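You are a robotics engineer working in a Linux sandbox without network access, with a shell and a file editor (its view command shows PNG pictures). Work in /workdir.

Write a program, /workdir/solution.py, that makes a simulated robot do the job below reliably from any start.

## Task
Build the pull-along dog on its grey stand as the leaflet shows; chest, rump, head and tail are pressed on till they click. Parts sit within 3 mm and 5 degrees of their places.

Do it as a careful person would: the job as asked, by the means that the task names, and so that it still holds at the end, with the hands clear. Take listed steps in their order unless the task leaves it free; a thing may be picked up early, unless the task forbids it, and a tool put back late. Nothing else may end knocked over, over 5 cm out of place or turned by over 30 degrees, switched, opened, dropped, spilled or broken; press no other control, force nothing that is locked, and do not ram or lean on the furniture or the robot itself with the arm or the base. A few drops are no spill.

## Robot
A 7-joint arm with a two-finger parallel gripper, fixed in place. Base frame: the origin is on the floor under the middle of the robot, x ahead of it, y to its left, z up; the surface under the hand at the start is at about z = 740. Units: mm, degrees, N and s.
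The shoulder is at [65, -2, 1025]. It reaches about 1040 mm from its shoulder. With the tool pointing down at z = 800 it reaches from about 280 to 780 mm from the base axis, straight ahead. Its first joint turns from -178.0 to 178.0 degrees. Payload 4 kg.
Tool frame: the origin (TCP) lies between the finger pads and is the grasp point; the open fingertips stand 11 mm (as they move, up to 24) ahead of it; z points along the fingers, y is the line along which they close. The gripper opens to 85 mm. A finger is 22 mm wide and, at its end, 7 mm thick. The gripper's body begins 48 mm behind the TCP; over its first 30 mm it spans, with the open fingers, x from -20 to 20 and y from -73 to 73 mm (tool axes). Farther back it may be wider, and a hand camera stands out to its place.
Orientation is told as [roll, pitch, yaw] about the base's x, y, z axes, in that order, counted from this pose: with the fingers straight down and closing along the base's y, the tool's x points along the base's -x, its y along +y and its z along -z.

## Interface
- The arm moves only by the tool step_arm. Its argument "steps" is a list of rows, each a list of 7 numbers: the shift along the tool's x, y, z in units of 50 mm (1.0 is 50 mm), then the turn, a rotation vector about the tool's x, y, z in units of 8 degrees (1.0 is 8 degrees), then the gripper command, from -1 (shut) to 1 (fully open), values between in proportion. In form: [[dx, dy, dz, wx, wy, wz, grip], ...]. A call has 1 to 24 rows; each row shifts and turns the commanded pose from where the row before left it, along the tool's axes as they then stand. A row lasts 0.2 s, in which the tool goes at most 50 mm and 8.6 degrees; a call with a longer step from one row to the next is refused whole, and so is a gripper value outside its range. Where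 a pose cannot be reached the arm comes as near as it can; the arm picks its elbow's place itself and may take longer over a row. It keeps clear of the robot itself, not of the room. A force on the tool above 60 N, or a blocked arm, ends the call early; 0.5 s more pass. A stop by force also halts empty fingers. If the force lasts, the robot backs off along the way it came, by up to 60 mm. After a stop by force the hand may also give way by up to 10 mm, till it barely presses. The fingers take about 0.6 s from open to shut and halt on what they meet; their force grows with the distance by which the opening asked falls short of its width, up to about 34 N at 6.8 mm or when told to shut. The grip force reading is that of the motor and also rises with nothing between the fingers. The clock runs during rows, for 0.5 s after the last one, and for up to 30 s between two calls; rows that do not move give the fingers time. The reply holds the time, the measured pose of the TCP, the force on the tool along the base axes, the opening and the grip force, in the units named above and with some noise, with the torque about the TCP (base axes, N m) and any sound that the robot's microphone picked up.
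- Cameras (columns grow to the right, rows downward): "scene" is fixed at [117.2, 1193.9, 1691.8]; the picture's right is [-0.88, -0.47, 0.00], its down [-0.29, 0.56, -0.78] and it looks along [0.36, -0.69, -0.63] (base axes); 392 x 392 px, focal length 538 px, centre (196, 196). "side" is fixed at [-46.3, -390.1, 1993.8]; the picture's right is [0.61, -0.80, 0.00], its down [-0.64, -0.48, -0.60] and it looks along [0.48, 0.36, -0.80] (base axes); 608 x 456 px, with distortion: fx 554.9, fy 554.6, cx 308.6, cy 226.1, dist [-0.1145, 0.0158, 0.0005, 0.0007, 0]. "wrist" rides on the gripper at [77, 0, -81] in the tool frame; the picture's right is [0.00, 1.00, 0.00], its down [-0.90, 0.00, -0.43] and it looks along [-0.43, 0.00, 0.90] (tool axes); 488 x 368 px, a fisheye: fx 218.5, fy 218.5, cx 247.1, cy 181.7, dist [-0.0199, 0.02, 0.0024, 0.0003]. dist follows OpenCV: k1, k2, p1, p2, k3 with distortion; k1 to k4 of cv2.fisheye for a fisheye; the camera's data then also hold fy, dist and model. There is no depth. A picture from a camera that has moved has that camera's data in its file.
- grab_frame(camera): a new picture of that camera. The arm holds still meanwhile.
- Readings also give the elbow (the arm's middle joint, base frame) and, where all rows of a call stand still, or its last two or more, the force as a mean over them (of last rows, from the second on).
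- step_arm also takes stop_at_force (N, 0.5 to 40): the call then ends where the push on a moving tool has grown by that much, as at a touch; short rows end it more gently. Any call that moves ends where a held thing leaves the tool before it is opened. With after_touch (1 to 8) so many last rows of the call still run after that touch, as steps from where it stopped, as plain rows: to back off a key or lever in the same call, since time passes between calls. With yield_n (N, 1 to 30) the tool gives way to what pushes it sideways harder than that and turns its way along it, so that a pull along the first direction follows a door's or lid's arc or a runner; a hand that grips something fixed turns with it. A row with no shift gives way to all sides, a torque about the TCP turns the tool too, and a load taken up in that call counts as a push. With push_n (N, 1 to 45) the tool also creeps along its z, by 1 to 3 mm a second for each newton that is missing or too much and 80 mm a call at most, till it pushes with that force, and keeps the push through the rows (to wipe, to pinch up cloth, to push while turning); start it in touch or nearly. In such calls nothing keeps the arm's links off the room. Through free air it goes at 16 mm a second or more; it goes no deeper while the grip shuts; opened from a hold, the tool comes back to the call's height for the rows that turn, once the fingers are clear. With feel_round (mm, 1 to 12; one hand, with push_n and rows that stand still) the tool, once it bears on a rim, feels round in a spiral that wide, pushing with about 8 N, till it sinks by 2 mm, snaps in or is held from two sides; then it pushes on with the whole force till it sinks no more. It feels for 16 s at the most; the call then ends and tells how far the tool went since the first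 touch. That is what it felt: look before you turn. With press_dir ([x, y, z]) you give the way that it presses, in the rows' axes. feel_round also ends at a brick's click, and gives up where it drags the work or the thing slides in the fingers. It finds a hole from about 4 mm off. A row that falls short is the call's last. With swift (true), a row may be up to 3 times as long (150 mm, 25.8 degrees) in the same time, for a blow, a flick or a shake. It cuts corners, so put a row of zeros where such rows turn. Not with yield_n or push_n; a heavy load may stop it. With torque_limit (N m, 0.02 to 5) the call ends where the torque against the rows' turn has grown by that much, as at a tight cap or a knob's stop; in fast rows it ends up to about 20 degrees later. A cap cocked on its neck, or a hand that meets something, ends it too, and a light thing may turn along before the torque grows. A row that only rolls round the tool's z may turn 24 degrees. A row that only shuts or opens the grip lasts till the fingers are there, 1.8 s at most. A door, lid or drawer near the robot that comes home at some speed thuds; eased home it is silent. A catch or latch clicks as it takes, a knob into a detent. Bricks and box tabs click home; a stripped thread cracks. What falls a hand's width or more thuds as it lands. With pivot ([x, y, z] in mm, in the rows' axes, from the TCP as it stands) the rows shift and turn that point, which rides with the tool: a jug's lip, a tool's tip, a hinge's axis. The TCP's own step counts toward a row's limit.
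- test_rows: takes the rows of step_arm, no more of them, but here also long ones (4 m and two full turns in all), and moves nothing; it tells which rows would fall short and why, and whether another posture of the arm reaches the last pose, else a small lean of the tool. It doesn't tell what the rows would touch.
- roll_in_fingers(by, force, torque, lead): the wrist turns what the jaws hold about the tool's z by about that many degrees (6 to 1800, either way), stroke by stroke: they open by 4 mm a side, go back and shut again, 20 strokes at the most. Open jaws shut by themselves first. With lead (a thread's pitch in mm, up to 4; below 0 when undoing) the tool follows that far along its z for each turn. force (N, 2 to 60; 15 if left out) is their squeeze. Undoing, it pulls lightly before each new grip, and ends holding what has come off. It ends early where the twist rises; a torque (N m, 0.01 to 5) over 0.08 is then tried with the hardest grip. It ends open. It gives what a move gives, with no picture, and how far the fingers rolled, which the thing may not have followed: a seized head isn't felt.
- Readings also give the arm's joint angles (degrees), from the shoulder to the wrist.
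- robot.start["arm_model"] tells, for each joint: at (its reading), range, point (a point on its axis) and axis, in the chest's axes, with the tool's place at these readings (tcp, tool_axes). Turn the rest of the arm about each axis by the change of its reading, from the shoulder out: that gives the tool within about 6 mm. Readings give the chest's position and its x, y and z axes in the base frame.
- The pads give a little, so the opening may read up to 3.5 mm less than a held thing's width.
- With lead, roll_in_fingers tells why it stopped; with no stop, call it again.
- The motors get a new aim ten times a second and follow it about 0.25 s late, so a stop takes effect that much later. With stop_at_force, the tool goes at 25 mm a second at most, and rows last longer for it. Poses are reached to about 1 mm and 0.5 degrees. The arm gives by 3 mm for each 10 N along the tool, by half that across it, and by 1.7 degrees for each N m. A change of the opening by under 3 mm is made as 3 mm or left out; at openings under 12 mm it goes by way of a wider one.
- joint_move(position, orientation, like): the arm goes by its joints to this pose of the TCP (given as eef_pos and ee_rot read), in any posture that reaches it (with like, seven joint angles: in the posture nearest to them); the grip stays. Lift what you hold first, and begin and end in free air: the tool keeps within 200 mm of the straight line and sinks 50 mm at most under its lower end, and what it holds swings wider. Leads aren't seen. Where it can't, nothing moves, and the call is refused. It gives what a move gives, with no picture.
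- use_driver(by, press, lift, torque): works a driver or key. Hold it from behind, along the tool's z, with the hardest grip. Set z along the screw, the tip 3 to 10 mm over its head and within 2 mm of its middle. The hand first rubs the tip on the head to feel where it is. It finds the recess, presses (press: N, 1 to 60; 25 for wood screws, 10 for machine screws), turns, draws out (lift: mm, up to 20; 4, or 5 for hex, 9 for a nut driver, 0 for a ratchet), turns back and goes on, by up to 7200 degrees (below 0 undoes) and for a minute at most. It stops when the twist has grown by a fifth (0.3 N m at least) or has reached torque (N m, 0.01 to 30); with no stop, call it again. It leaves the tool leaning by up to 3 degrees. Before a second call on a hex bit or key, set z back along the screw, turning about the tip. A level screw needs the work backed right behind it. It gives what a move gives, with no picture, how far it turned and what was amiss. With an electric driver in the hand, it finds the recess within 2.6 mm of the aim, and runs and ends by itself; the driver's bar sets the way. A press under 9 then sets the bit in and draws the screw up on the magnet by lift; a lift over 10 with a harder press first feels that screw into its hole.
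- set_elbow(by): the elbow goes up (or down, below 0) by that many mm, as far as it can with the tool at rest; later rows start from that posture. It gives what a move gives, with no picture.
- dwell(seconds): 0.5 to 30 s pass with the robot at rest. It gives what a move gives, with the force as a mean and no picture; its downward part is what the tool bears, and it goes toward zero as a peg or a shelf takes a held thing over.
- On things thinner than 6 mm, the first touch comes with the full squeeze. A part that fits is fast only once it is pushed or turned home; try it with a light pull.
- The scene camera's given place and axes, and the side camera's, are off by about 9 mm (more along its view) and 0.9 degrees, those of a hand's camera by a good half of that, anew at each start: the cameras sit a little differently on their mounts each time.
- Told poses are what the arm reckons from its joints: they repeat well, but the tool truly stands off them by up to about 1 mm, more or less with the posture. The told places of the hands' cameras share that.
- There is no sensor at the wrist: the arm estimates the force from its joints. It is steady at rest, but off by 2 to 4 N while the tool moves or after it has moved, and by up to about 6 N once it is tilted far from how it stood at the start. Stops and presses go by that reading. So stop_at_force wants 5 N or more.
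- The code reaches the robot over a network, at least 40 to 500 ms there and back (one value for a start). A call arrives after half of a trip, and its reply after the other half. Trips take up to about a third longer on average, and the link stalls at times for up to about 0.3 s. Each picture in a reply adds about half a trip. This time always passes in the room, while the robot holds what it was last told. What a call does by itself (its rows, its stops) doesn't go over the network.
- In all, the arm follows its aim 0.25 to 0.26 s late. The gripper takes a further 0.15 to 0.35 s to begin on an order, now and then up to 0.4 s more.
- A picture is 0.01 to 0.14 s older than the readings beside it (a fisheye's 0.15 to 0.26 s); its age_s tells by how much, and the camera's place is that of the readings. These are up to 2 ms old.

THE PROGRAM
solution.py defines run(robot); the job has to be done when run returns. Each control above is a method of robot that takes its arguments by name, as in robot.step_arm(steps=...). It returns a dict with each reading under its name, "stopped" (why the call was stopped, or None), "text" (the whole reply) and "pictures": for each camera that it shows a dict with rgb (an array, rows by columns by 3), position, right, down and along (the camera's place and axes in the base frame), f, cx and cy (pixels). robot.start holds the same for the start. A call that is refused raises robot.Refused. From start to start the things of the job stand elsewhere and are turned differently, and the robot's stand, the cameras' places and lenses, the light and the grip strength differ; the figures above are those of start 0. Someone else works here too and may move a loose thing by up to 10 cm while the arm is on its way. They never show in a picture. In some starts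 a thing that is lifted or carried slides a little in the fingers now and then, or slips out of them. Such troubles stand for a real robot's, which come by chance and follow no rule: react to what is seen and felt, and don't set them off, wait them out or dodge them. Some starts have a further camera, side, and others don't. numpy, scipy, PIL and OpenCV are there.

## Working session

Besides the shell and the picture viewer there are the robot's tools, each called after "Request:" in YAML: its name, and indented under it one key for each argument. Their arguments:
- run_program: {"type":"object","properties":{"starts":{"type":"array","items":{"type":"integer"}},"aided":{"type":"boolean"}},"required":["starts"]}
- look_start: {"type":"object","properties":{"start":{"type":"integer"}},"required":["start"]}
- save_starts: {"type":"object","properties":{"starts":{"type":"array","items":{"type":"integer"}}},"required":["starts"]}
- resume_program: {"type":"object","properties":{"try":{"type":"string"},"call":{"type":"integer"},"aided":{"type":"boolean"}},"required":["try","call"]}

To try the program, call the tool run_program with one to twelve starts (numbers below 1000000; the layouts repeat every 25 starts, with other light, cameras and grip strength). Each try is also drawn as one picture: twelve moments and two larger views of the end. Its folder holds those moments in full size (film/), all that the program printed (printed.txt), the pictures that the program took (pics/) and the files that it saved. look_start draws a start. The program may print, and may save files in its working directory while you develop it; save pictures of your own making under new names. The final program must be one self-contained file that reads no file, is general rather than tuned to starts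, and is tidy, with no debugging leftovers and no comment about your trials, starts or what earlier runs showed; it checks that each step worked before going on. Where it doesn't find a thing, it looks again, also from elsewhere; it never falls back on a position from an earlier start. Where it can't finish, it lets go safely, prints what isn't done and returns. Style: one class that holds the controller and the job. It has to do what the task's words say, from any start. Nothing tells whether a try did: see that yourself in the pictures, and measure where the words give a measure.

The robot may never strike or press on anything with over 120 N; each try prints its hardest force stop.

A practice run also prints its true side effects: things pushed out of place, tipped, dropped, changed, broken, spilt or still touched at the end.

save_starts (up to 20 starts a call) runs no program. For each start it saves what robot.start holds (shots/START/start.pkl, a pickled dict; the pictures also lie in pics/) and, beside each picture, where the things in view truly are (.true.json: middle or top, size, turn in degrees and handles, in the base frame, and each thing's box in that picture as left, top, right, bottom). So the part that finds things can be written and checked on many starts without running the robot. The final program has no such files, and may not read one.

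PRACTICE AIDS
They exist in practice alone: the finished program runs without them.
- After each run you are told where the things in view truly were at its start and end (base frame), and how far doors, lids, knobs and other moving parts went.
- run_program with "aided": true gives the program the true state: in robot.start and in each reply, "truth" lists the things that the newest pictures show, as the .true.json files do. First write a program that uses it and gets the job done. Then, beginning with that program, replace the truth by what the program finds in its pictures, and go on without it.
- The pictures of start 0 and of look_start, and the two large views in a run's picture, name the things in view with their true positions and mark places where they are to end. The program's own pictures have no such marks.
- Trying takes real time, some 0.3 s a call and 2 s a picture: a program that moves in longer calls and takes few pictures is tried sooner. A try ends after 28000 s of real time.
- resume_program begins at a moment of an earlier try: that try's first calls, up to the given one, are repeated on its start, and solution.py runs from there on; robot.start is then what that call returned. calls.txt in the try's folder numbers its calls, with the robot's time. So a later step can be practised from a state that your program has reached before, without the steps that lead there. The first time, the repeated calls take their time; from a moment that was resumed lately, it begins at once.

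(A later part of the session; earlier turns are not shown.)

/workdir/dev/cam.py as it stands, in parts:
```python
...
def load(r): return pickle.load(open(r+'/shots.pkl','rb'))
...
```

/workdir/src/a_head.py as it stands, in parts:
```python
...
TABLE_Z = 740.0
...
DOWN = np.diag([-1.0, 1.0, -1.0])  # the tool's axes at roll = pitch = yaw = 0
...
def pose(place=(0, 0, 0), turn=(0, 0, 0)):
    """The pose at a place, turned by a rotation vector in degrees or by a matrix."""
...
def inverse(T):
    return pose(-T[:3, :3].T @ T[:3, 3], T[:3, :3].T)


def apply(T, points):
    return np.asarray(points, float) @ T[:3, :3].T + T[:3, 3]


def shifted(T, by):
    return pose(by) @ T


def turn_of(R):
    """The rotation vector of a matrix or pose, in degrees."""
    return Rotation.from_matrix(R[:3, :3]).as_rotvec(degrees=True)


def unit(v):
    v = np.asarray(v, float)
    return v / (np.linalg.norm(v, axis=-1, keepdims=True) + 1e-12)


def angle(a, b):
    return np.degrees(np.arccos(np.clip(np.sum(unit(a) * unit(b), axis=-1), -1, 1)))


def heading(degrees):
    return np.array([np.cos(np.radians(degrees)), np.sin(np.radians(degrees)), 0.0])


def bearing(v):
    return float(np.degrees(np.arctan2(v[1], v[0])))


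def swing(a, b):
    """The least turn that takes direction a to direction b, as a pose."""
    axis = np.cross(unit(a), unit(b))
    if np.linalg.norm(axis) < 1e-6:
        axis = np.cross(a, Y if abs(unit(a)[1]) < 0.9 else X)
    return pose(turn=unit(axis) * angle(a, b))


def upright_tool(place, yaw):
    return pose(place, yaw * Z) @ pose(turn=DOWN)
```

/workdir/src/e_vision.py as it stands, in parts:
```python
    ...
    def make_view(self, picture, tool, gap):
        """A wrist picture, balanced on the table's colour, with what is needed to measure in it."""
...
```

```bash
cd /workdir
cat > src/b_models.py <<'E'
# ---------------------------------------------------------------- models

TABLE, ORANGE, RED, BLUE, WOOD, BROWN, GREY, BLACK, PAPER, SHADE = range(10)
BOTH = (-1, 1)


def box(x, y, z):
    return np.array(list(itertools.product(x, y, z)), float)


def lathe(profile, axis=2, centre=(0, 0, 0), sides=24):
    """The points of a round body from (position along the axis, radius) pairs."""
    a = np.arange(sides) * 2 * np.pi / sides
    rings = [np.c_[r * np.cos(a), r * np.sin(a), np.full(sides, h)] for h, r in profile]
    return np.roll(np.vstack(rings), axis + 1, axis=1) + centre


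def solid(colour, points, facing=None):
    """A convex solid with samples along its edges. With `facing` it is a flat mark on a face."""
    hull = ConvexHull(points)
    samples = []
    for i, (corners, neighbours) in enumerate(zip(hull.simplices, hull.neighbors)):
        for k, j in enumerate(neighbours):
            n1, n2 = hull.equations[i, :3], hull.equations[j, :3]
            a, b = points[np.delete(corners, k)]
            length = np.linalg.norm(b - a)
            if j > i and n1 @ n2 < 0.9999 and length > 0.5:
                count = int(np.ceil(length / (2.5 if length < 250 else 8)))
                samples += [np.r_[a + (b - a) * (s + 0.5) / count, (b - a) / length, n1, n2]
                            for s in range(count)]
    corners, edges = points[hull.vertices], np.array(samples).reshape(-1, 4, 3)
    middle = (corners.min(0) + corners.max(0)) / 2
    probes = np.r_[corners, edges[:, 0]]
    probes = probes[np.unique((probes / 5).round(), axis=0, return_index=True)[1]]
    return SimpleNamespace(colour=colour, corners=corners, facing=facing, middle=middle, edges=edges,
                           probes=probes, radius=np.linalg.norm(corners - middle, axis=1).max(),
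                           planes=np.unique(hull.equations.round(4), axis=0))


def spot(centre, facing, radius, colour=SHADE):
    """A round hole or painted spot."""
    axis = int(np.argmax(np.abs(facing)))
    return solid(colour, lathe([(-0.1, radius), (0.1, radius)], axis, centre, 12), facing)


def body_block(end, radius):
    """The block of chest or rump, with one upper edge rounded."""
    a = np.radians(np.linspace(0, 90, 7))
    side = np.r_[[(-47, 0), (-47, 44), (47, 0)],
                 np.c_[47 - radius + radius * np.cos(a), 44 - radius + radius * np.sin(a)]]
    return np.array([(end * x, y, z) for x, z in side for y in (-20, 20)])


def build_models():
    """Each thing in its own frame: x toward the dog's nose and z up, as built."""
    ball = lathe([(5 * np.sin(a), max(5 * np.cos(a), 0.01)) for a in np.radians(range(-90, 91, 30))], sides=12)
    skull = (box((-18, 18), (-15, 15), (5, 37))[:, None] + ball).reshape(-1, 3)
    flap = [(8.8, 7.5), (13.15, -25.2), (7.7, -32.5), (2.5, -36)]
    return {
        "stand": [solid(GREY, box((-60, 60), (-45, 45), (0, 4))),
                  solid(GREY, box((-97, 97), (-17.7, 17.7), (4, 30)))]
        + [solid(GREY, np.r_[box((96.5 * s, 100 * s), (-14, 14), (4, 30)),
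                             box((100 * s, 102 * s), (-14, 14), (38, 38))]) for s in BOTH]
        + [solid(GREY, box((-14, 14), (21 * s, 25 * s), (4, 41))) for s in BOTH],
        "block": [solid(WOOD, box((-75, 75), (-20, 20), (0, 50)))],
        "leaflet": [solid(PAPER, apply(pose(turn=28.5 * Y), box((0, 3), (-210, 210), (0, 297))))],
        "chassis": [solid(WOOD, box((-95, 95), (-20, 20), (0, 18))),
                    solid(RED, lathe([(95, 2.85), (105, 2.85)], 0, (0, 0, 13), 12)),
                    solid(RED, lathe([(104.3, 3), (106.3, 5.3), (111.4, 5.3), (113.4, 3)], 0, (0, 0, 13), 12))]
        + [solid(WOOD, lathe([(18, 4), (30, 4)], 2, (x, 0, 0), 12)) for x in (83, 33, -17, -83)]
        + [solid(SHADE, box((60 * s - 4.5, 60 * s + 4.5), (-19.5, 19.5), (17.9, 18.1)), Z) for s in BOTH],
        "wheels": [solid(WOOD, lathe([(-24, 4), (24, 4)], 1, sides=12))]
        + [solid(RED, lathe([(24 * s, 21), (25 * s, 22), (33 * s, 22), (34 * s, 21)], 1)) for s in BOTH]
        + [solid(WOOD, lathe([(34 * s, 8), (35 * s, 7)], 1, sides=12), s * Y) for s in BOTH],
        "chest": [solid(ORANGE, body_block(1, 11)), solid(WOOD, box((13.2, 27), (-6.9, 6.9), (44, 70)))]
        + [spot((x, 0, 0), -Z, 4.3) for x in (35, -15)],
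        "rump": [solid(ORANGE, body_block(-1, 20)), spot((-18, 0, 44), Z, 4.25)]
        + [spot((x, 0, 0), -Z, 4.3) for x in (31, -35)]
        + [spot((x, 20 * s, z), s * Y, r) for s in BOTH for x, z, r in ((-0.4, 21, 14), (24.4, 29, 7))],
        "collar": [solid(BLUE, lathe([(0, 18), (1, 19), (9, 19), (10, 18)]))]
        + [spot((0, 0, 5 + 5 * s), s * Z, 10.8) for s in BOTH],
        "head": [solid(ORANGE, skull),
                 solid(ORANGE, lathe([(21, 14.5), (53, 10), (56, 7)], 0, (0, 0, 17), 16)),
                 solid(BLACK, lathe([(56, 4), (59, 6), (64, 3)], 0, (0, 0, 18.5), 12)),
                 solid(SHADE, box((-7.3, 7.3), (-7.3, 7.3), (-0.1, 0.1)), -Z)]
        + [spot((-4, 10.5 * s, 42), Z, 3.2) for s in BOTH]
        + [spot((13.5, 20 * s, 29.5), s * Y, 2.5) for s in BOTH],
        "ear": [solid(BROWN, box((-8.7, 8.7), (-5.5, 10.7), (0, 7.5))),
                solid(BROWN, np.array([(s * x, y, z) for x, z in flap for s in BOTH for y in (10.7, 15.9)])),
                solid(WOOD, lathe([(-12, 2.9), (0, 2.9)], sides=12))],
        "tail": [solid(WOOD, lathe([(-12, 4), (0, 4)], sides=12)),
                 solid(BROWN, lathe([(0, 7), (5.5, 7), (6.5, 4.5)], sides=16)),
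                 solid(BROWN, lathe([(5.5, 4.7), (39, 3.2)], sides=12)),
                 solid(BROWN, lathe([(39, 5.5), (42.4, 8.9), (50.6, 8.9), (54, 5.5)], sides=16))],
    }


MODELS = build_models()


def tip_ahead(gap):
    """How far the fingertips stand ahead of the TCP at this opening."""
    return np.sqrt(57.5 ** 2 - (gap / 2 - 5.7) ** 2) - 33.0


@lru_cache(maxsize=None)
def hand_model(gap):
    """The fingers and the palm in the tool frame at this opening; the two pads come first."""
    y, z = gap / 2, tip_ahead(gap)
    slabs = [(11, [(y, z), (y + 7, z), (y, z - 37.5), (y + 7, z - 37.5)]),
             (8, [(y + 7, z - 3), (y + 10, z - 6), (y + 15, z - 36), (y + 7, z - 38)]),
             (14, [(y + 2, z - 38), (y + 16, z - 35), (y + 31, z - 47), (y + 30, z - 57), (y + 2, z - 50)]),
             (19.5, [(y + 2, z - 41), (y + 12, z - 41), (y + 14, z - 50), (20, -80), (7, -76)]),
             (12, [(y + 19, z - 46), (y + 31, z - 46), (68, -75), (66, -92), (30, -90), (50, -68)])]
    fingers = [solid(BLACK, np.array([(x, s * a, b) for a, b in outline for x in (-half, half)]))
               for half, outline in slabs for s in BOTH]
    return fingers + [solid(BLACK, np.r_[box((-20, 20), (-30, 30), (-55, -55)), box((-37, 37), (-42, 42), (-78, -150))])]


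# What the hand carries behind its fingers: the camera, two housings and the wrist.
WRIST = [solid(BLACK, apply(pose((77, 0, -81), -25.4 * Y), box((-16, 16), (-18, 18), (-28, 3)))),
         solid(BLACK, box((35, 80), (-47, 47), (-135, -178))),
         solid(BLACK, box((-58, -35), (-18, 18), (-98, -140))),
         solid(BLACK, lathe([(-150, 49), (-360, 49)], sides=8))]


def thing(kind, T, model=None):
    """Something in the room. A held thing's pose, like the hand's, is in the tool frame."""
    return SimpleNamespace(kind=kind, pose=T, model=model or MODELS[kind], held=False, built=False)


def cast(origin, rays, model):
    """Where each ray from the origin first enters the model: (distance, colour)."""
    nearest, colour = np.full(len(rays), np.inf), np.full(len(rays), TABLE)
    for s in model:
        to = s.middle - origin
        near = np.flatnonzero(to @ to - np.maximum(rays @ to, 0) ** 2 < s.radius ** 2)
        if len(near):
            rate = rays[near] @ s.planes[:, :3].T
            at = -(s.planes[:, :3] @ origin + s.planes[:, 3]) / np.where(rate == 0, 1e-12, rate)
            enter = np.where(rate < 0, at, 0).max(1)
            hit = (enter < np.where(rate >= 0, at, np.inf).min(1)) & (enter < nearest[near])
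            nearest[near[hit]], colour[near[hit]] = enter[hit], s.colour
    return nearest, colour


def distance_to(model, points, limit=25.0):
    """A lower bound of the least distance of the points from the model, below 0 inside."""
    for s in model:
        if s.facing is None:
            near = points[((points - s.middle) ** 2).sum(1) < (s.radius + limit) ** 2]
            if len(near):
                limit = min(limit, (near @ s.planes[:, :3].T + s.planes[:, 3]).max(1).min())
    return limit


def probes_of(model):
    return np.vstack([s.probes for s in model if s.facing is None])


def corners_of(model):
    return np.vstack([s.corners for s in model if s.facing is None])


def space_between(a, at_a, b, at_b):
    """About how far two models at these poses are apart, up to 25 mm."""
    b_in_a = inverse(at_a) @ at_b
    space = distance_to(b, apply(inverse(b_in_a), probes_of(a)))
    return distance_to(a, apply(b_in_a, probes_of(b)), space) if 0 < space < 25 else space


def middle_of(item):
    corners = corners_of(item.model)
    return apply(item.pose, (corners.min(0) + corners.max(0)) / 2)


def resting(model, up, place, yaw, height=TABLE_Z):
    """The pose of a model that rests with that axis up, with its middle over the place."""
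    T = pose(turn=yaw * Z) @ swing(up, Z)
    corners = corners_of(model)
    middle = apply(T, (corners.min(0) + corners.max(0)) / 2)
    return shifted(T, (place[0] - middle[0], place[1] - middle[1], height - apply(T, corners)[:, 2].min()))


E
cat > src/b_parts.py <<'E'
# ---------------------------------------------------------------- parts and steps

def part_facts(colour, rests, grips, spins=None, entry=12.0, clicks=False):
    """What is known of a kind of part.

    rests: the axes that can point up when it lies about; grips: (centre, closing direction, depths
    of the fingertips beyond the centre, cost); spins: the axis that it is round about, and whether
    its two ends are alike; entry: how far it sinks after it first meets its host.
    """
    alike = [np.eye(4)]
    if spins is not None:
        axis, ends_alike = spins
        alike = [pose(turn=a * axis) for a in range(0, 360, 30)]
        if ends_alike is not None:
            alike += [S @ pose(2 * np.asarray(ends_alike, float), 180 * X) for S in alike]
    return SimpleNamespace(colour=colour, rests=unit(rests), grips=grips, alike=np.array(alike),
                           axis=None if spins is None else spins[0], entry=entry, clicks=clicks)


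ROUND_Z = [heading(a) for a in range(0, 180, 30)]
PARTS = {
    "chassis": part_facts(WOOD, [Z, -Z, Y, -Y],
                          [((x, 0, 9), Y, (6.5, 2, -2), 0) for x in (-29, 29)]
                          + [((x, 0, 9), Y, (6.5, 2, -2), 6) for x in (0, -45, 45)]
                          + [((x, 0, 25), X, (3, -2), 10) for x in (33, -17)], entry=10),
    "wheels": part_facts(RED, [Z, Y],
                         [((0, 0, 0), Y, (12,), 0)]
                         + [((0, y, 0), np.cross(Y, d)[[2, 1, 0]] + d[1] * Z, (8,), 8) for y in (0,) for d in ROUND_Z],
                         spins=(Y, (0, 0, 0)), entry=9),
    "chest": part_facts(ORANGE, [Z, Y, -Y, X, -X, (0.56, 0, -0.83)],
                        [((x, 0, 24), Y, (12, 4), abs(x - 8) / 8) for x in (8, -20)]
                        + [((x, 0, 22), Z, (10, 2), 3) for x in (-10, -28)]
                        + [((20, 0, z), d, (7, 2), 2) for z in (57, 62) for d in (X, Y)], clicks=True),
    "rump": part_facts(ORANGE, [Z, Y, -Y, X, -X, -Z],
                       [((x, 0, 22), d, (12, 4), abs(x) / 8 + 3 * d[2]) for x in (0, -22, 22) for d in (Y, Z)],
                       clicks=True),
    "collar": part_facts(BLUE, [Z, X], [((0, 0, 5), d, (3.5, 1, -1.5), 0) for d in ROUND_Z],
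                         spins=(Z, (0, 0, 5)), entry=26),
    "head": part_facts(ORANGE, [Z, Y, -Y, X, -Z], [((2, 0, 21), d, (10, 3), 3 * d[2]) for d in (Y, Z)],
                       entry=16, clicks=True),
    "ear": part_facts(BROWN, [(0, 0.883, 0.469), -Y, (0.99, 0, 0.13), (-0.99, 0, 0.13), -Z],
                      [((0, y, 3), X, (5, 1.5), abs(y - 6) / 4) for y in (6, 10)]
                      + [((0, 13, -25), X, (4, 1), 3), ((0, 5, 3), Y, (2.5,), 6), ((0, 13, -24), Y, (6, 0), 6)]),
    "tail": part_facts(BROWN, [Z, (1, 0, -0.045)],
                       [((0, 0, 46.5), d, (8, 4), 0) for d in ROUND_Z], spins=(Z, None), clicks=True),
}

# The leaflet's steps: the part, what it goes on, and where.
STEPS = [
    ("chassis", "stand", pose((0, 0, 30))),
    ("wheels", "chassis", pose((60, 0, 13))),
    ("wheels", "chassis", pose((-60, 0, 13))),
    ("chest", "chassis", pose((48, 0, 18))),
    ("rump", "chassis", pose((-48, 0, 18))),
    ("collar", "chest", pose((20, 0, 44))),
    ("head", "chest", pose((20, 0, 54))),
    ("ear", "head", pose((-4, 10.5, 42))),
    ("ear", "head", pose((-4, -10.5, 42), 180 * Z)),
    ("tail", "rump", pose((-18, 0, 44))),
]


@lru_cache(maxsize=None)
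def grasps_of(kind):
    """All grasps of a part: the tool's poses in the part's frame, the widths and the costs."""
    model = MODELS[kind]
    points = np.vstack([np.r_[s.corners, s.edges[:, 0]] for s in model])
    tools, widths, costs = [], [], []
    for centre, across, depths, cost in PARTS[kind].grips:
        first = unit(np.cross(across, np.cross(Z, across))) if abs(across[2]) < 0.99 else X
        for a, depth in itertools.product(range(0, 360, 15), depths):
            along = apply(pose(turn=a * across), first)
            axes = np.c_[np.cross(across, along), across, along]
            x, y, z = ((points - centre) @ axes - (0, 0, depth)).T
            between = y[(np.abs(x) < 11) & (z < 0) & (z > -37)]
            if len(between) < 4 or abs(between.max() + between.min()) > 2 or np.ptp(between) > 75:
                continue
            width = np.ptp(between)
            tool = pose(centre + along * (depth - tip_ahead(width)), axes)
            if space_between(hand_model(round(width) + 6) + WRIST, tool, model, np.eye(4)) > 1.5:
                tools += [tool, tool @ pose(turn=180 * Z)]
                widths += [width] * 2
                costs += [cost + (depths[0] - depth) / 2] * 2
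    return np.array(tools), np.array(widths), np.array(costs)


# ---------------------------------------------------------------- the arm

SHOULDER = np.array([60.0, 0.0, 1024.8])
UPPER_ARM, FOREARM, HAND = 420.8, 314.3, 309.5


def postures(tools):
    """For each tool pose the easiest joint angles, and the strain in them (inf if out of reach)."""
    def dot(a, b):
        return (a * b).sum(-1)

    tx, ty, tz, place = np.moveaxis(tools[:, :3], -1, 0)
    wrist = place - HAND * tz - SHOULDER
    span, out = np.linalg.norm(wrist, axis=1), unit(wrist)
    lift = np.arccos(np.clip((UPPER_ARM ** 2 + span ** 2 - FOREARM ** 2) / (2 * UPPER_ARM * span), -1, 1))[:, None]
    side = unit(np.cross(Z, out))
    best, least = np.zeros((len(tools), 7)), np.full(len(tools), np.inf)
    for swivel in np.radians([0, 20, -20, 40, -40]):
        upper = np.cos(lift) * out + np.sin(lift) * (np.cos(swivel) * np.cross(out, side) + np.sin(swivel) * side)
        fore = unit(wrist - UPPER_ARM * upper)
        y2, y4 = unit(np.cross(Z, upper)), unit(np.cross(upper, fore))
        q = np.degrees([np.arctan2(upper[:, 1], upper[:, 0]), np.arccos(np.clip(upper[:, 2], -1, 1)),
                        -np.arctan2(dot(fore, y2), dot(fore, np.cross(y2, upper))), np.radians(angle(upper, fore)),
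                        -np.arctan2(dot(tz, y4), dot(tz, np.cross(y4, fore))), np.radians(angle(fore, tz)),
                        np.arctan2(dot(fore, ty), dot(fore, tx))]).T
        over = np.abs(q[:, 4]) > 100
        q[over] = (q[over] * (1, 1, 1, 1, 1, -1, 1) + (0, 0, 0, 0, 180, 0, 180) + 180) % 360 - 180
        j4, j6, j7 = np.abs(q[:, [3, 5, 6]].T)
        strain = 6 * swivel ** 2 + (np.maximum(j7 - 130, 0) / 14) ** 2 + (np.maximum(j6 - 95, 0) / 8) ** 2
        strain += (np.maximum(20 - j6, 0) / 9) ** 2 + (np.maximum(40 - j4, 0) / 10) ** 2
        strain[(j4 < 14) | (j4 > 138) | (j6 > 112) | (j7 > 166)] = np.inf
        best[strain < least] = q[strain < least]
        least = np.minimum(strain, least)
    return best, least


def tool_at(joints):
    """The tool's pose at these joint angles, to about a centimetre."""
    T = pose(SHOULDER)
    for q, axis, length in zip(joints, (Z, Y, -Z, Y, -Z, Y, -Z), (0, UPPER_ARM, 0, FOREARM, 0, HAND, 0)):
        T = T @ pose(turn=q * axis) @ pose(length * Z)
    return T @ pose(turn=180 * Z)


E
python - <<'E'
import re
p='/workdir/src/b_parts.py';s=open(p).read()
s=s.replace("""                         [((0, 0, 0), Y, (12,), 0)]
                         + [((0, y, 0), np.cross(Y, d)[[2, 1, 0]] + d[1] * Z, (8,), 8) for y in (0,) for d in ROUND_Z],
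""","""                         [((0, 0, 0), Y, (12,), 0)]
                         + [((0, y, 0), d[[0, 2, 1]], (8,), 8 + abs(y) / 5) for y in (0, -29, 29) for d in ROUND_Z],
""")
open(p,'w').write(s)
E
cat > dev/t4.py <<'E'
import time
exec(''.join(open('/workdir/src/'+f).read() for f in ('a_head.py','b_models.py','b_parts.py')))
np.set_printoptions(precision=1,suppress=True,linewidth=160)
for k in PARTS:
    t=time.time();T,w,c=grasps_of(k);print(k,len(T),np.unique(w.round()),time.time()-t, len(probes_of(MODELS[k])))
print(len(probes_of(hand_model(40)+WRIST)))
T=np.array([upright_tool((600,100,850),y)@pose(turn=20*Y) for y in range(0,360,45)])
q,s=postures(T);print(q,s)
for a,b in zip(q,T): print(np.abs(tool_at(a)-b).max())
t=time.time();postures(np.tile(T,(5000,1,1)));print(time.time()-t)
E
python dev/t4.py
```

```text
chassis 460 [40.] 0.47135329246520996 308
wheels 744 [ 8. 39. 43. 44. 70.] 0.6538817882537842 196
chest 428 [14. 40. 44.] 0.28043675422668457 189
rump 362 [40. 44.] 0.19271206855773926 178
collar 864 [37. 38.] 0.37473034858703613 88
head 192 [40. 42.] 0.15940141677856445 370
ear 362 [ 5. 17. 18. 19. 20. 21. 22. 23. 24. 25. 26.] 0.707207202911377 102
tail 576 [18.] 0.25763630867004395 133
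1720
[[  -6.6   63.8  -44.9   51.5   31.2   94.9  152.8]
 [  25.3   57.6   23.5   56.4   -8.2   85.2 -142.4]
 [  20.9   47.8    0.    74.3   20.4   66.7 -120.4]
 [  20.6   38.9    0.    93.3   27.4   42.6  -85.1]
 [  13.    33.9   -0.   104.    11.3   23.   -22.7]
 [   3.1   35.8   -0.    99.9  -25.7   31.7   62.4]
 [  -0.6   43.4    0.    83.7  -24.5   55.7  105. ]
 [   2.3   52.5    0.    63.9  -14.9   77.8  137.7]] [5.6 1.5 0.  0.  0.  0.  0.  0.3]
4.18367562815547e-10
4.3144154915353283e-10
3.1172930903267115e-10
3.530260528350482e-10
8.55379767017439e-10
5.856009011040442e-10
3.333298081997782e-10
4.0472514228895307e-10
0.19172120094299316
```

```bash
cd /workdir && cat > src/d_motion.py <<'E'
# ---------------------------------------------------------------- the robot at work

OPEN = 85.0
BACK_OFF = 55.0  # how far behind a grasp the hand stops to look
LYING = np.array([8, 8, 0.4, 0.3, 0.3, 8.0])  # how far off a pose may be: three shifts, three turns
FREE = np.array([6, 6, 6, 8, 8, 8.0])
SETTLED = np.array([1.5, 1.5, 0.4, 0.2, 0.2, 0.8])
HELD = np.array([2.5, 0.4, 1.0, 0.5, 3.0, 0.5])


class DogBuilder:
    """Controls the arm and builds the dog. A step that goes amiss raises RuntimeError and is tried anew."""

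    def __init__(self, robot):
        self.robot = robot
        self.mount = np.eye(4)  # where the wrist camera truly sits, in the frame that is told for it
        self.items = []
        self.load = None
        self.grip = 1.0
        self.clicked = False
        self.read(robot.start)

    def things(self):
        return self.items

    # ------------------------------------------------------------ moving

    def read(self, reply):
        turn = Rotation.from_euler("xyz", reply["ee_rot"], degrees=True).as_matrix()
        self.tool = pose(reply["eef_pos"], turn @ DOWN)
        self.joints = np.array(reply["joint angles"], float)
        self.gap = reply["finger_gap"]
        self.force = np.array(reply["force"], float)
        self.stopped = reply.get("stopped")
        self.clicked |= "click" in reply.get("text", "").lower()

    def follow(self, waypoints, stride=40.0, **options):
        """Goes through the waypoints in straight rows, till a call is stopped."""
        path = []
        for a, b in zip([self.tool] + waypoints, waypoints):
            shift, turn = b[:3, 3] - a[:3, 3], turn_of(inverse(a) @ b)
            count = int(max(np.linalg.norm(shift) / stride, np.linalg.norm(turn) / 7)) + 1
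            path += [shifted(a, shift * f) @ pose(turn=turn * f) for f in np.arange(1, count + 1) / count]
        for first in range(0, len(path), 22):
            part = path[first:first + 22]
            steps = [inverse(a) @ b for a, b in zip([self.tool] + part, part)]
            rows = [np.r_[T[:3, 3] / 50, turn_of(T) / 8] for T in steps]
            pieces = int(max(np.linalg.norm(rows[0][:3]), np.linalg.norm(rows[0][3:])) / 0.98) + 1
            if pieces > 3:
                raise RuntimeError("the arm fell short of its path")
            self.send([rows[0] / pieces] * pieces + rows[1:], **options)
            if self.stopped:
                break

    def send(self, rows, **options):
        steps = [[float(v) for v in row] + [self.grip] for row in rows]
        self.read(self.robot.step_arm(steps=steps, **options))

    def move(self, *waypoints, stride=40.0):
        """A move through free air."""
        self.follow(list(waypoints), stride)
        if self.stopped:
            raise RuntimeError(f"a move was stopped: {self.stopped}")
        self.check_load()

    def set_gap(self, gap):
        self.grip = float(np.clip(2 * gap / OPEN - 1, -1, 1))
        self.send([np.zeros(6)] * 3)

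    def check_load(self):
        if self.load is not None and self.gap < self.load.width - 5:
            raise RuntimeError(f"the {self.load.kind} slipped out of the fingers")

    def space_at(self, tool, gap, ignore=(), load=None):
        """How far the hand at this pose, and what it holds, is from everything else."""
        bodies = [(hand_model(round(gap)) + WRIST, tool)] + ([(load.model, tool @ load.pose)] if load else [])
        space = 25.0
        for model, T in bodies:
            points = apply(T, probes_of(model))
            space = min(space, points[:, 2].min() - TABLE_Z)
            for item in self.items:
                if space > 0 and not item.held and not any(item is other for other in ignore):
                    reach = np.linalg.norm(np.ptp(corners_of(item.model), axis=0)) / 2 + 25
                    if ((points - middle_of(item)) ** 2).sum(1).min() < reach ** 2:
                        space = min(space, space_between(item.model, item.pose, model, T))
        return space

    def route(self, target, joints, margin):
        """The lowest way to the target that keeps the margin, turning as the joints allow."""
        shares = np.linspace(0, 1, int(np.abs(joints - self.joints).max() / 5) + 4)
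        swept = [tool_at(self.joints + f * (joints - self.joints)) for f in shares]
        start, end = self.tool[:3, 3] - swept[0][:3, 3], target[:3, 3] - swept[-1][:3, 3]
        swept = [shifted(T, start + f * (end - start)) for T, f in zip(swept, shares)]
        low = max(self.tool[2, 3], target[2, 3])
        best, most = None, -np.inf
        for lift, pull in sorted(itertools.product(range(0, 240, 25), (0, 70, 140)), key=sum):
            path = [shifted(T, (low + lift - T[2, 3]) * Z - pull * np.sin(np.pi * f) ** 0.5 * unit(T[:3, 3] * (1, 1, 0)))
                    for T, f in zip(swept, shares)]
            space = 25.0
            for T in path:
                space = min(space, self.space_at(T, max(self.gap, 1), load=self.load))
                if space <= most:
                    break
            if space > most:
                best, most = path, space
            if most >= margin:
                break
        if most < 3:
            raise RuntimeError("there is no free way")
        return best

    def travel(self, target):
        """Takes the hand, and what it holds, over everything in between to the target."""
        joints, strain = (a[0] for a in postures(target[None]))
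        if np.isinf(strain):
            raise RuntimeError("a place is out of reach")
        if self.load is None and abs(self.joints[2]) > 45:
            self.straighten()
        self.move(*self.route(target, joints, 18), stride=40 if self.load is None else 30)
        self.move(target)
        if np.linalg.norm(self.tool[:3, 3] - target[:3, 3]) > 6 or np.linalg.norm(turn_of(inverse(self.tool) @ target)) > 4:
            raise RuntimeError("the arm fell short of its aim")

    def straighten(self):
        """Brings the elbow back up, high over the table."""
        side = np.clip(bearing(self.tool[:3, 3]), -45, 45)
        self.move(shifted(self.tool, max(1010 - self.tool[2, 3], 0) * Z))
        home = upright_tool(520 * heading(side) + 1040 * Z, side + (90 if self.joints[6] < 0 else -90))
        angles = Rotation.from_matrix(home[:3, :3] @ DOWN).as_euler("xyz", degrees=True)
        self.read(self.robot.joint_move(position=home[:3, 3].tolist(), orientation=angles.tolist(),
                                        like=postures(home[None])[0][0].tolist()))

    def look(self):
        self.read(self.robot.dwell(seconds=0.5))
        return self.make_view(self.robot.grab_frame(camera="wrist")["pictures"]["wrist"], self.tool, self.gap)

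E
cat > dev/collect.py <<'E'

import pickle
def run(robot):
    b = DogBuilder(robot); shots=[]
    b.straighten()
    for az in (44, 22, 0, -22, -44):
        b.travel(upright_tool(600 * heading(az) + 1020 * Z, az + 90))
        b.read(robot.dwell(seconds=0.5)); o = robot.grab_frame(camera='wrist')
        p = dict(o['pictures']['wrist']); p.update(tcp=b.tool[:3,3], R=b.tool[:3,:3], gap=b.gap, truth=o.get('truth'), tag='over'); shots.append(p)
    pickle.dump(shots, open('shots.pkl','wb')); print(b.joints)
E
cat src/a_head.py src/b_models.py src/b_parts.py src/c_camera.py src/d_motion.py dev/collect.py > solution.py
```

```text
(no output)
```

Request:
run_program:
  starts: [100,101,102,103,104,105,106,107,108,109,110,111]
  aided: true

```text
start 100: the program ran to its end; ended at 41 s after 25 calls; force stops 0; side effects: none; picture: runs/010_start100/film.png
truly, at the start (base frame, mm): toy chassis middle [478.0, 386.0, 755.0], turned -175.0 degrees; pair of toy wheels middle [653.0, 371.0, 762.0], turned -91.0 degrees; pair of toy wheels middle [559.0, 518.0, 762.0], turned -81.0 degrees; toy collar middle [809.0, 605.0, 745.0], turned 159.0 degrees; toy ear middle [497.0, 95.0, 746.0], turned -30.0 degrees; toy ear middle [674.0, -7.0, 746.0], turned -39.0 degrees; toy dog chest middle [683.0, 278.0, 760.0], turned 13.0 degrees; spotted toy rump middle [531.0, -125.0, 762.0], turned -64.0 degrees; toy dog head middle [777.0, -83.0, 761.0], turned -108.0 degrees; toy tail middle [647.0, -266.0, 811.0], turned -98.0 degrees
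truly, at the end (base frame, mm): toy chassis middle [478.0, 386.0, 755.0], turned -175.0 degrees; pair of toy wheels middle [653.0, 371.0, 762.0], turned -91.0 degrees; pair of toy wheels middle [559.0, 518.0, 762.0], turned -81.0 degrees; toy collar middle [809.0, 605.0, 745.0], turned 159.0 degrees; toy ear middle [497.0, 95.0, 746.0], turned -30.0 degrees; toy ear middle [674.0, -7.0, 746.0], turned -39.0 degrees; toy dog chest middle [683.0, 278.0, 760.0], turned 13.0 degrees; spotted toy rump middle [531.0, -125.0, 762.0], turned -64.0 degrees; toy dog head middle [777.0, -83.0, 761.0], turned -108.0 degrees; toy tail middle [647.0, -266.0, 811.0], turned -98.0 degrees; peg block middle [654.0, -217.0, 765.0], turned -98.0 degrees
[-40.2  36.   16.7  61.5  -9.8  83.8 -79. ]

start 101: the program ran to its end; ended at 39 s after 25 calls; force stops 0; side effects: none; picture: runs/010_start101/film.png
truly, at the start (base frame, mm): toy chassis middle [369.0, 263.0, 755.0], turned 61.0 degrees; pair of toy wheels middle [538.0, 247.0, 762.0], turned -102.0 degrees; pair of toy wheels middle [596.0, 359.0, 762.0], turned -93.0 degrees; toy collar middle [702.0, 364.0, 745.0], turned -94.0 degrees; toy ear middle [500.0, 64.0, 746.0], turned 177.0 degrees; toy ear middle [667.0, -211.0, 746.0], turned -153.0 degrees; toy dog chest middle [557.0, -69.0, 760.0], turned -135.0 degrees; spotted toy rump middle [356.0, -232.0, 762.0], turned 62.0 degrees; toy dog head middle [716.0, 9.0, 761.0], turned 29.0 degrees; toy tail middle [581.0, -318.0, 811.0], turned -112.0 degrees
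truly, at the end (base frame, mm): toy chassis middle [369.0, 263.0, 755.0], turned 61.0 degrees; pair of toy wheels middle [538.0, 247.0, 762.0], turned -102.0 degrees; pair of toy wheels middle [596.0, 359.0, 762.0], turned -93.0 degrees; toy collar middle [702.0, 364.0, 745.0], turned -94.0 degrees; toy ear middle [500.0, 64.0, 746.0], turned 177.0 degrees; toy ear middle [667.0, -211.0, 746.0], turned -153.0 degrees; toy dog chest middle [557.0, -69.0, 760.0], turned -135.0 degrees; spotted toy rump middle [356.0, -232.0, 762.0], turned 62.0 degrees; toy dog head middle [716.0, 9.0, 761.0], turned 29.0 degrees; toy tail middle [581.0, -318.0, 811.0], turned -112.0 degrees; peg block middle [600.0, -272.0, 765.0], turned -112.0 degrees
[-44.4  35.5   7.8  61.6  -4.3  82.9 -82.6]

start 102: the program ran to its end; ended at 42 s after 25 calls; force stops 0; side effects: none; picture: runs/010_start102/film.png
truly, at the start (base frame, mm): toy chassis middle [491.0, 364.0, 755.0], turned -138.0 degrees; pair of toy wheels middle [710.0, 198.0, 762.0], turned -74.0 degrees; pair of toy wheels middle [683.0, 379.0, 762.0], turned -114.0 degrees; toy collar middle [487.0, 546.0, 745.0], turned 9.0 degrees; toy ear middle [558.0, -363.0, 746.0], turned 14.0 degrees; toy ear middle [586.0, -52.0, 746.0], turned -125.0 degrees; toy dog chest middle [744.0, -63.0, 760.0], turned -106.0 degrees; spotted toy rump middle [418.0, -108.0, 762.0], turned -88.0 degrees; toy dog head middle [656.0, 11.0, 761.0], turned 57.0 degrees; toy tail middle [656.0, -219.0, 811.0], turned -72.0 degrees
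truly, at the end (base frame, mm): toy chassis middle [491.0, 364.0, 755.0], turned -138.0 degrees; pair of toy wheels middle [710.0, 198.0, 762.0], turned -74.0 degrees; pair of toy wheels middle [683.0, 379.0, 762.0], turned -114.0 degrees; toy collar middle [487.0, 546.0, 745.0], turned 9.0 degrees; toy ear middle [558.0, -363.0, 746.0], turned 14.0 degrees; toy ear middle [586.0, -52.0, 746.0], turned -125.0 degrees; toy dog chest middle [744.0, -63.0, 760.0], turned -106.0 degrees; spotted toy rump middle [418.0, -108.0, 762.0], turned -88.0 degrees; toy dog head middle [656.0, 11.0, 761.0], turned 57.0 degrees; toy tail middle [656.0, -219.0, 811.0], turned -72.0 degrees; peg block middle [640.0, -171.0, 765.0], turned -72.0 degrees
[-44.5  35.4   7.9  61.6  -4.5  82.8 -82.5]

start 103: the program ran to its end; ended at 45 s after 25 calls; force stops 0; side effects: none; picture: runs/010_start103/film.png
truly, at the start (base frame, mm): toy chassis middle [483.0, 288.0, 755.0], turned 167.0 degrees; pair of toy wheels middle [675.0, 270.0, 762.0], turned -89.0 degrees; pair of toy wheels middle [678.0, 342.0, 762.0], turned -90.0 degrees; toy collar middle [552.0, 414.0, 745.0], turned 143.0 degrees; toy ear middle [507.0, -57.0, 746.0], turned 85.0 degrees; toy ear middle [664.0, 68.0, 746.0], turned -175.0 degrees; toy dog chest middle [644.0, -11.0, 760.0], turned -175.0 degrees; spotted toy rump middle [454.0, -216.0, 762.0], turned -117.0 degrees; toy dog head middle [777.0, -212.0, 761.0], turned 120.0 degrees; toy tail middle [587.0, -267.0, 811.0], turned -116.0 degrees
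truly, at the end (base frame, mm): toy chassis middle [483.0, 288.0, 755.0], turned 167.0 degrees; pair of toy wheels middle [675.0, 270.0, 762.0], turned -89.0 degrees; pair of toy wheels middle [678.0, 342.0, 762.0], turned -90.0 degrees; toy collar middle [552.0, 414.0, 745.0], turned 143.0 degrees; toy ear middle [507.0, -57.0, 746.0], turned 85.0 degrees; toy ear middle [664.0, 68.0, 746.0], turned -175.0 degrees; toy dog chest middle [644.0, -11.0, 760.0], turned -175.0 degrees; spotted toy rump middle [454.0, -216.0, 762.0], turned -117.0 degrees; toy dog head middle [777.0, -212.0, 761.0], turned 120.0 degrees; toy tail middle [587.0, -267.0, 811.0], turned -116.0 degrees; peg block middle [609.0, -222.0, 765.0], turned -116.0 degrees
[-40.3  35.9  16.4  61.5  -9.5  83.7 -79.2]

start 104: the program ran to its end; ended at 39 s after 25 calls; force stops 0; side effects: none; picture: runs/010_start104/film.png
truly, at the start (base frame, mm): toy chassis middle [670.0, 524.0, 755.0], turned 29.0 degrees; pair of toy wheels middle [640.0, 279.0, 762.0], turned -91.0 degrees; pair of toy wheels middle [613.0, 389.0, 762.0], turned -57.0 degrees; toy collar middle [661.0, 184.0, 745.0], turned 58.0 degrees; toy ear middle [698.0, 21.0, 746.0], turned -55.0 degrees; toy ear middle [754.0, -24.0, 746.0], turned -57.0 degrees; toy dog chest middle [447.0, 119.0, 760.0], turned -118.0 degrees; spotted toy rump middle [454.0, -279.0, 762.0], turned -167.0 degrees; toy dog head middle [883.0, -162.0, 761.0], turned 141.0 degrees; toy tail middle [594.0, -195.0, 811.0], turned -122.0 degrees
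truly, at the end (base frame, mm): toy chassis middle [670.0, 524.0, 755.0], turned 29.0 degrees; pair of toy wheels middle [640.0, 279.0, 762.0], turned -91.0 degrees; pair of toy wheels middle [613.0, 389.0, 762.0], turned -57.0 degrees; toy collar middle [661.0, 184.0, 745.0], turned 58.0 degrees; toy ear middle [698.0, 21.0, 746.0], turned -55.0 degrees; toy ear middle [754.0, -24.0, 746.0], turned -57.0 degrees; toy dog chest middle [447.0, 119.0, 760.0], turned -118.0 degrees; spotted toy rump middle [454.0, -279.0, 762.0], turned -167.0 degrees; toy dog head middle [883.0, -162.0, 761.0], turned 141.0 degrees; toy tail middle [594.0, -195.0, 811.0], turned -122.0 degrees; peg block middle [621.0, -153.0, 765.0], turned -122.0 degrees
[-40.3  35.8  16.5  61.6  -9.8  83.6 -79. ]

start 105: the program ran to its end; ended at 42 s after 25 calls; force stops 0; side effects: none; picture: runs/010_start105/film.png
truly, at the start (base frame, mm): toy chassis middle [511.0, 540.0, 755.0], turned -116.0 degrees; pair of toy wheels middle [697.0, 323.0, 762.0], turned -60.0 degrees; pair of toy wheels middle [567.0, 365.0, 762.0], turned -51.0 degrees; toy collar middle [377.0, 222.0, 745.0], turned -146.0 degrees; toy ear middle [666.0, 194.0, 746.0], turned -43.0 degrees; toy ear middle [606.0, 43.0, 746.0], turned 136.0 degrees; toy dog chest middle [739.0, -196.0, 760.0], turned 81.0 degrees; spotted toy rump middle [751.0, -36.0, 762.0], turned 63.0 degrees; toy dog head middle [476.0, 73.0, 761.0], turned -85.0 degrees; toy tail middle [662.0, -243.0, 811.0], turned -82.0 degrees
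truly, at the end (base frame, mm): toy chassis middle [511.0, 540.0, 755.0], turned -116.0 degrees; pair of toy wheels middle [697.0, 323.0, 762.0], turned -60.0 degrees; pair of toy wheels middle [567.0, 365.0, 762.0], turned -51.0 degrees; toy collar middle [377.0, 222.0, 745.0], turned -146.0 degrees; toy ear middle [666.0, 194.0, 746.0], turned -43.0 degrees; toy ear middle [606.0, 43.0, 746.0], turned 136.0 degrees; toy dog chest middle [739.0, -196.0, 760.0], turned 81.0 degrees; spotted toy rump middle [751.0, -36.0, 762.0], turned 63.0 degrees; toy dog head middle [476.0, 73.0, 761.0], turned -85.0 degrees; toy tail middle [662.0, -243.0, 811.0], turned -82.0 degrees; peg block middle [655.0, -194.0, 765.0], turned -82.0 degrees
[-40.1  35.8  16.5  61.7  -9.4  83.3 -79.4]

start 106: the program ran to its end; ended at 32 s after 23 calls; force stops 0; side effects: none; picture: runs/010_start106/film.png
truly, at the start (base frame, mm): toy chassis middle [438.0, 330.0, 755.0], turned -92.0 degrees; pair of toy wheels middle [603.0, 116.0, 762.0], turned -109.0 degrees; pair of toy wheels middle [682.0, 252.0, 762.0], turned -88.0 degrees; toy collar middle [834.0, 369.0, 745.0], turned -88.0 degrees; toy ear middle [764.0, -354.0, 746.0], turned -33.0 degrees; toy ear middle [575.0, -446.0, 746.0], turned -110.0 degrees; toy dog chest middle [483.0, 104.0, 760.0], turned -46.0 degrees; spotted toy rump middle [451.0, -358.0, 762.0], turned -94.0 degrees; toy dog head middle [626.0, -154.0, 761.0], turned 43.0 degrees; toy tail middle [618.0, -377.0, 811.0], turned -73.0 degrees; peg block middle [604.0, -329.0, 765.0], turned -73.0 degrees
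truly, at the end (base frame, mm): toy chassis middle [438.0, 330.0, 755.0], turned -92.0 degrees; pair of toy wheels middle [603.0, 116.0, 762.0], turned -109.0 degrees; pair of toy wheels middle [682.0, 252.0, 762.0], turned -88.0 degrees; toy collar middle [834.0, 369.0, 745.0], turned -88.0 degrees; toy ear middle [764.0, -354.0, 746.0], turned -33.0 degrees; toy ear middle [575.0, -446.0, 746.0], turned -110.0 degrees; toy dog chest middle [483.0, 104.0, 760.0], turned -46.0 degrees; spotted toy rump middle [451.0, -358.0, 762.0], turned -94.0 degrees; toy dog head middle [626.0, -154.0, 761.0], turned 43.0 degrees; toy tail middle [618.0, -377.0, 811.0], turned -73.0 degrees; peg block middle [604.0, -329.0, 765.0], turned -73.0 degrees
[-44.1  35.6   8.7  61.4  -5.2  83.1 -82.3]

start 107: the program ran to its end; ended at 35 s after 23 calls; force stops 0; side effects: none; picture: runs/010_start107/film.png
truly, at the start (base frame, mm): toy chassis middle [412.0, 169.0, 755.0], turned -123.0 degrees; pair of toy wheels middle [552.0, 298.0, 762.0], turned -78.0 degrees; pair of toy wheels middle [671.0, 349.0, 762.0], turned -105.0 degrees; toy collar middle [484.0, 445.0, 745.0], turned -157.0 degrees; toy ear middle [753.0, -110.0, 746.0], turned 58.0 degrees; toy ear middle [678.0, -15.0, 746.0], turned 35.0 degrees; toy dog chest middle [500.0, -52.0, 760.0], turned -70.0 degrees; spotted toy rump middle [484.0, -261.0, 762.0], turned -141.0 degrees; toy dog head middle [874.0, -308.0, 761.0], turned 85.0 degrees; toy tail middle [704.0, -279.0, 811.0], turned -66.0 degrees; peg block middle [684.0, -233.0, 765.0], turned -66.0 degrees
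truly, at the end (base frame, mm): toy chassis middle [412.0, 169.0, 755.0], turned -123.0 degrees; pair of toy wheels middle [552.0, 298.0, 762.0], turned -78.0 degrees; pair of toy wheels middle [671.0, 349.0, 762.0], turned -105.0 degrees; toy collar middle [484.0, 445.0, 745.0], turned -157.0 degrees; toy ear middle [753.0, -110.0, 746.0], turned 58.0 degrees; toy ear middle [678.0, -15.0, 746.0], turned 35.0 degrees; toy dog chest middle [500.0, -52.0, 760.0], turned -70.0 degrees; spotted toy rump middle [484.0, -261.0, 762.0], turned -141.0 degrees; toy dog head middle [874.0, -308.0, 761.0], turned 85.0 degrees; toy tail middle [704.0, -279.0, 811.0], turned -66.0 degrees; peg block middle [684.0, -233.0, 765.0], turned -66.0 degrees
[-47.9  35.7   0.7  60.9  -0.1  83.4 -85.6]

start 108: the program ran to its end; ended at 37 s after 25 calls; force stops 0; side effects: none; picture: runs/010_start108/film.png
truly, at the start (base frame, mm): toy chassis middle [491.0, 215.0, 755.0], turned -49.0 degrees; pair of toy wheels middle [721.0, 206.0, 762.0], turned -108.0 degrees; pair of toy wheels middle [667.0, 361.0, 762.0], turned -104.0 degrees; toy collar middle [557.0, 354.0, 745.0], turned -24.0 degrees; toy ear middle [548.0, 18.0, 746.0], turned 141.0 degrees; toy ear middle [622.0, -413.0, 746.0], turned 133.0 degrees; toy dog chest middle [394.0, -292.0, 760.0], turned -131.0 degrees; spotted toy rump middle [409.0, -132.0, 762.0], turned 78.0 degrees; toy dog head middle [636.0, -100.0, 761.0], turned -84.0 degrees; toy tail middle [641.0, -295.0, 811.0], turned -68.0 degrees
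truly, at the end (base frame, mm): toy chassis middle [491.0, 215.0, 755.0], turned -49.0 degrees; pair of toy wheels middle [721.0, 206.0, 762.0], turned -108.0 degrees; pair of toy wheels middle [667.0, 361.0, 762.0], turned -104.0 degrees; toy collar middle [557.0, 354.0, 745.0], turned -24.0 degrees; toy ear middle [548.0, 18.0, 746.0], turned 141.0 degrees; toy ear middle [622.0, -413.0, 746.0], turned 133.0 degrees; toy dog chest middle [394.0, -292.0, 760.0], turned -131.0 degrees; spotted toy rump middle [409.0, -132.0, 762.0], turned 78.0 degrees; toy dog head middle [636.0, -100.0, 761.0], turned -84.0 degrees; toy tail middle [641.0, -295.0, 811.0], turned -68.0 degrees; peg block middle [623.0, -248.0, 765.0], turned -68.0 degrees
[-40.   35.8  16.4  61.6  -9.2  83.5 -79.5]

start 109: the program ran to its end; ended at 31 s after 23 calls; force stops 0; side effects: none; picture: runs/010_start109/film.png
truly, at the start (base frame, mm): toy chassis middle [521.0, 280.0, 755.0], turned 75.0 degrees; pair of toy wheels middle [656.0, 199.0, 762.0], turned -96.0 degrees; pair of toy wheels middle [649.0, 421.0, 762.0], turned -98.0 degrees; toy collar middle [518.0, 545.0, 745.0], turned 156.0 degrees; toy ear middle [751.0, -184.0, 746.0], turned -101.0 degrees; toy ear middle [700.0, -178.0, 746.0], turned -117.0 degrees; toy dog chest middle [500.0, -48.0, 760.0], turned -83.0 degrees; spotted toy rump middle [405.0, -251.0, 762.0], turned 72.0 degrees; toy dog head middle [509.0, 103.0, 761.0], turned 131.0 degrees; toy tail middle [610.0, -367.0, 811.0], turned -116.0 degrees; peg block middle [632.0, -322.0, 765.0], turned -116.0 degrees
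truly, at the end (base frame, mm): toy chassis middle [521.0, 280.0, 755.0], turned 75.0 degrees; pair of toy wheels middle [656.0, 199.0, 762.0], turned -96.0 degrees; pair of toy wheels middle [649.0, 421.0, 762.0], turned -98.0 degrees; toy collar middle [518.0, 545.0, 745.0], turned 156.0 degrees; toy ear middle [751.0, -184.0, 746.0], turned -101.0 degrees; toy ear middle [700.0, -178.0, 746.0], turned -117.0 degrees; toy dog chest middle [500.0, -48.0, 760.0], turned -83.0 degrees; spotted toy rump middle [405.0, -251.0, 762.0], turned 72.0 degrees; toy dog head middle [509.0, 103.0, 761.0], turned 131.0 degrees; toy tail middle [610.0, -367.0, 811.0], turned -116.0 degrees; peg block middle [632.0, -322.0, 765.0], turned -116.0 degrees
[-45.   35.8   6.6  60.7  -3.5  83.7 -83.2]

start 110: the program ran to its end; ended at 38 s after 23 calls; force stops 0; side effects: none; picture: runs/010_start110/film.png
truly, at the start (base frame, mm): toy chassis middle [517.0, 514.0, 755.0], turned 74.0 degrees; pair of toy wheels middle [676.0, 342.0, 762.0], turned -93.0 degrees; pair of toy wheels middle [754.0, 437.0, 762.0], turned -100.0 degrees; toy collar middle [436.0, 323.0, 745.0], turned -83.0 degrees; toy ear middle [554.0, -119.0, 746.0], turned 1.0 degrees; toy ear middle [699.0, -110.0, 746.0], turned 102.0 degrees; toy dog chest middle [588.0, -278.0, 760.0], turned -2.0 degrees; spotted toy rump middle [723.0, 42.0, 762.0], turned 2.0 degrees; toy dog head middle [775.0, 131.0, 761.0], turned 135.0 degrees; toy tail middle [838.0, -268.0, 811.0], turned -73.0 degrees
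truly, at the end (base frame, mm): toy chassis middle [517.0, 514.0, 755.0], turned 74.0 degrees; pair of toy wheels middle [676.0, 342.0, 762.0], turned -93.0 degrees; pair of toy wheels middle [754.0, 437.0, 762.0], turned -100.0 degrees; toy collar middle [436.0, 323.0, 745.0], turned -83.0 degrees; toy ear middle [554.0, -119.0, 746.0], turned 1.0 degrees; toy ear middle [699.0, -110.0, 746.0], turned 102.0 degrees; toy dog chest middle [588.0, -278.0, 760.0], turned -2.0 degrees; spotted toy rump middle [723.0, 42.0, 762.0], turned 2.0 degrees; toy dog head middle [775.0, 131.0, 761.0], turned 135.0 degrees; toy tail middle [838.0, -268.0, 811.0], turned -73.0 degrees
[-25.6  40.3  48.4  62.7 -28.8  87.7 -66.8]

start 111: the program ran to its end; ended at 39 s after 25 calls; force stops 0; side effects: none; picture: runs/010_start111/film.png
truly, at the start (base frame, mm): toy chassis middle [418.0, 97.0, 755.0], turned -173.0 degrees; pair of toy wheels middle [639.0, 233.0, 762.0], turned -93.0 degrees; pair of toy wheels middle [743.0, 308.0, 762.0], turned -91.0 degrees; toy collar middle [647.0, 307.0, 745.0], turned -11.0 degrees; toy ear middle [599.0, -390.0, 746.0], turned -102.0 degrees; toy ear middle [518.0, -67.0, 746.0], turned -124.0 degrees; toy dog chest middle [725.0, 0.0, 760.0], turned -122.0 degrees; spotted toy rump middle [542.0, -196.0, 762.0], turned 136.0 degrees; toy dog head middle [655.0, -136.0, 761.0], turned -106.0 degrees; toy tail middle [775.0, -305.0, 811.0], turned -116.0 degrees
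truly, at the end (base frame, mm): toy chassis middle [418.0, 97.0, 755.0], turned -173.0 degrees; pair of toy wheels middle [639.0, 233.0, 762.0], turned -93.0 degrees; pair of toy wheels middle [743.0, 308.0, 762.0], turned -91.0 degrees; toy collar middle [647.0, 307.0, 745.0], turned -11.0 degrees; toy ear middle [599.0, -390.0, 746.0], turned -102.0 degrees; toy ear middle [518.0, -67.0, 746.0], turned -124.0 degrees; toy dog chest middle [725.0, 0.0, 760.0], turned -122.0 degrees; spotted toy rump middle [542.0, -196.0, 762.0], turned 136.0 degrees; toy dog head middle [655.0, -136.0, 761.0], turned -106.0 degrees; toy tail middle [775.0, -305.0, 811.0], turned -116.0 degrees
[-44.1  35.3   8.3  61.7  -4.5  83.  -82.8]
```

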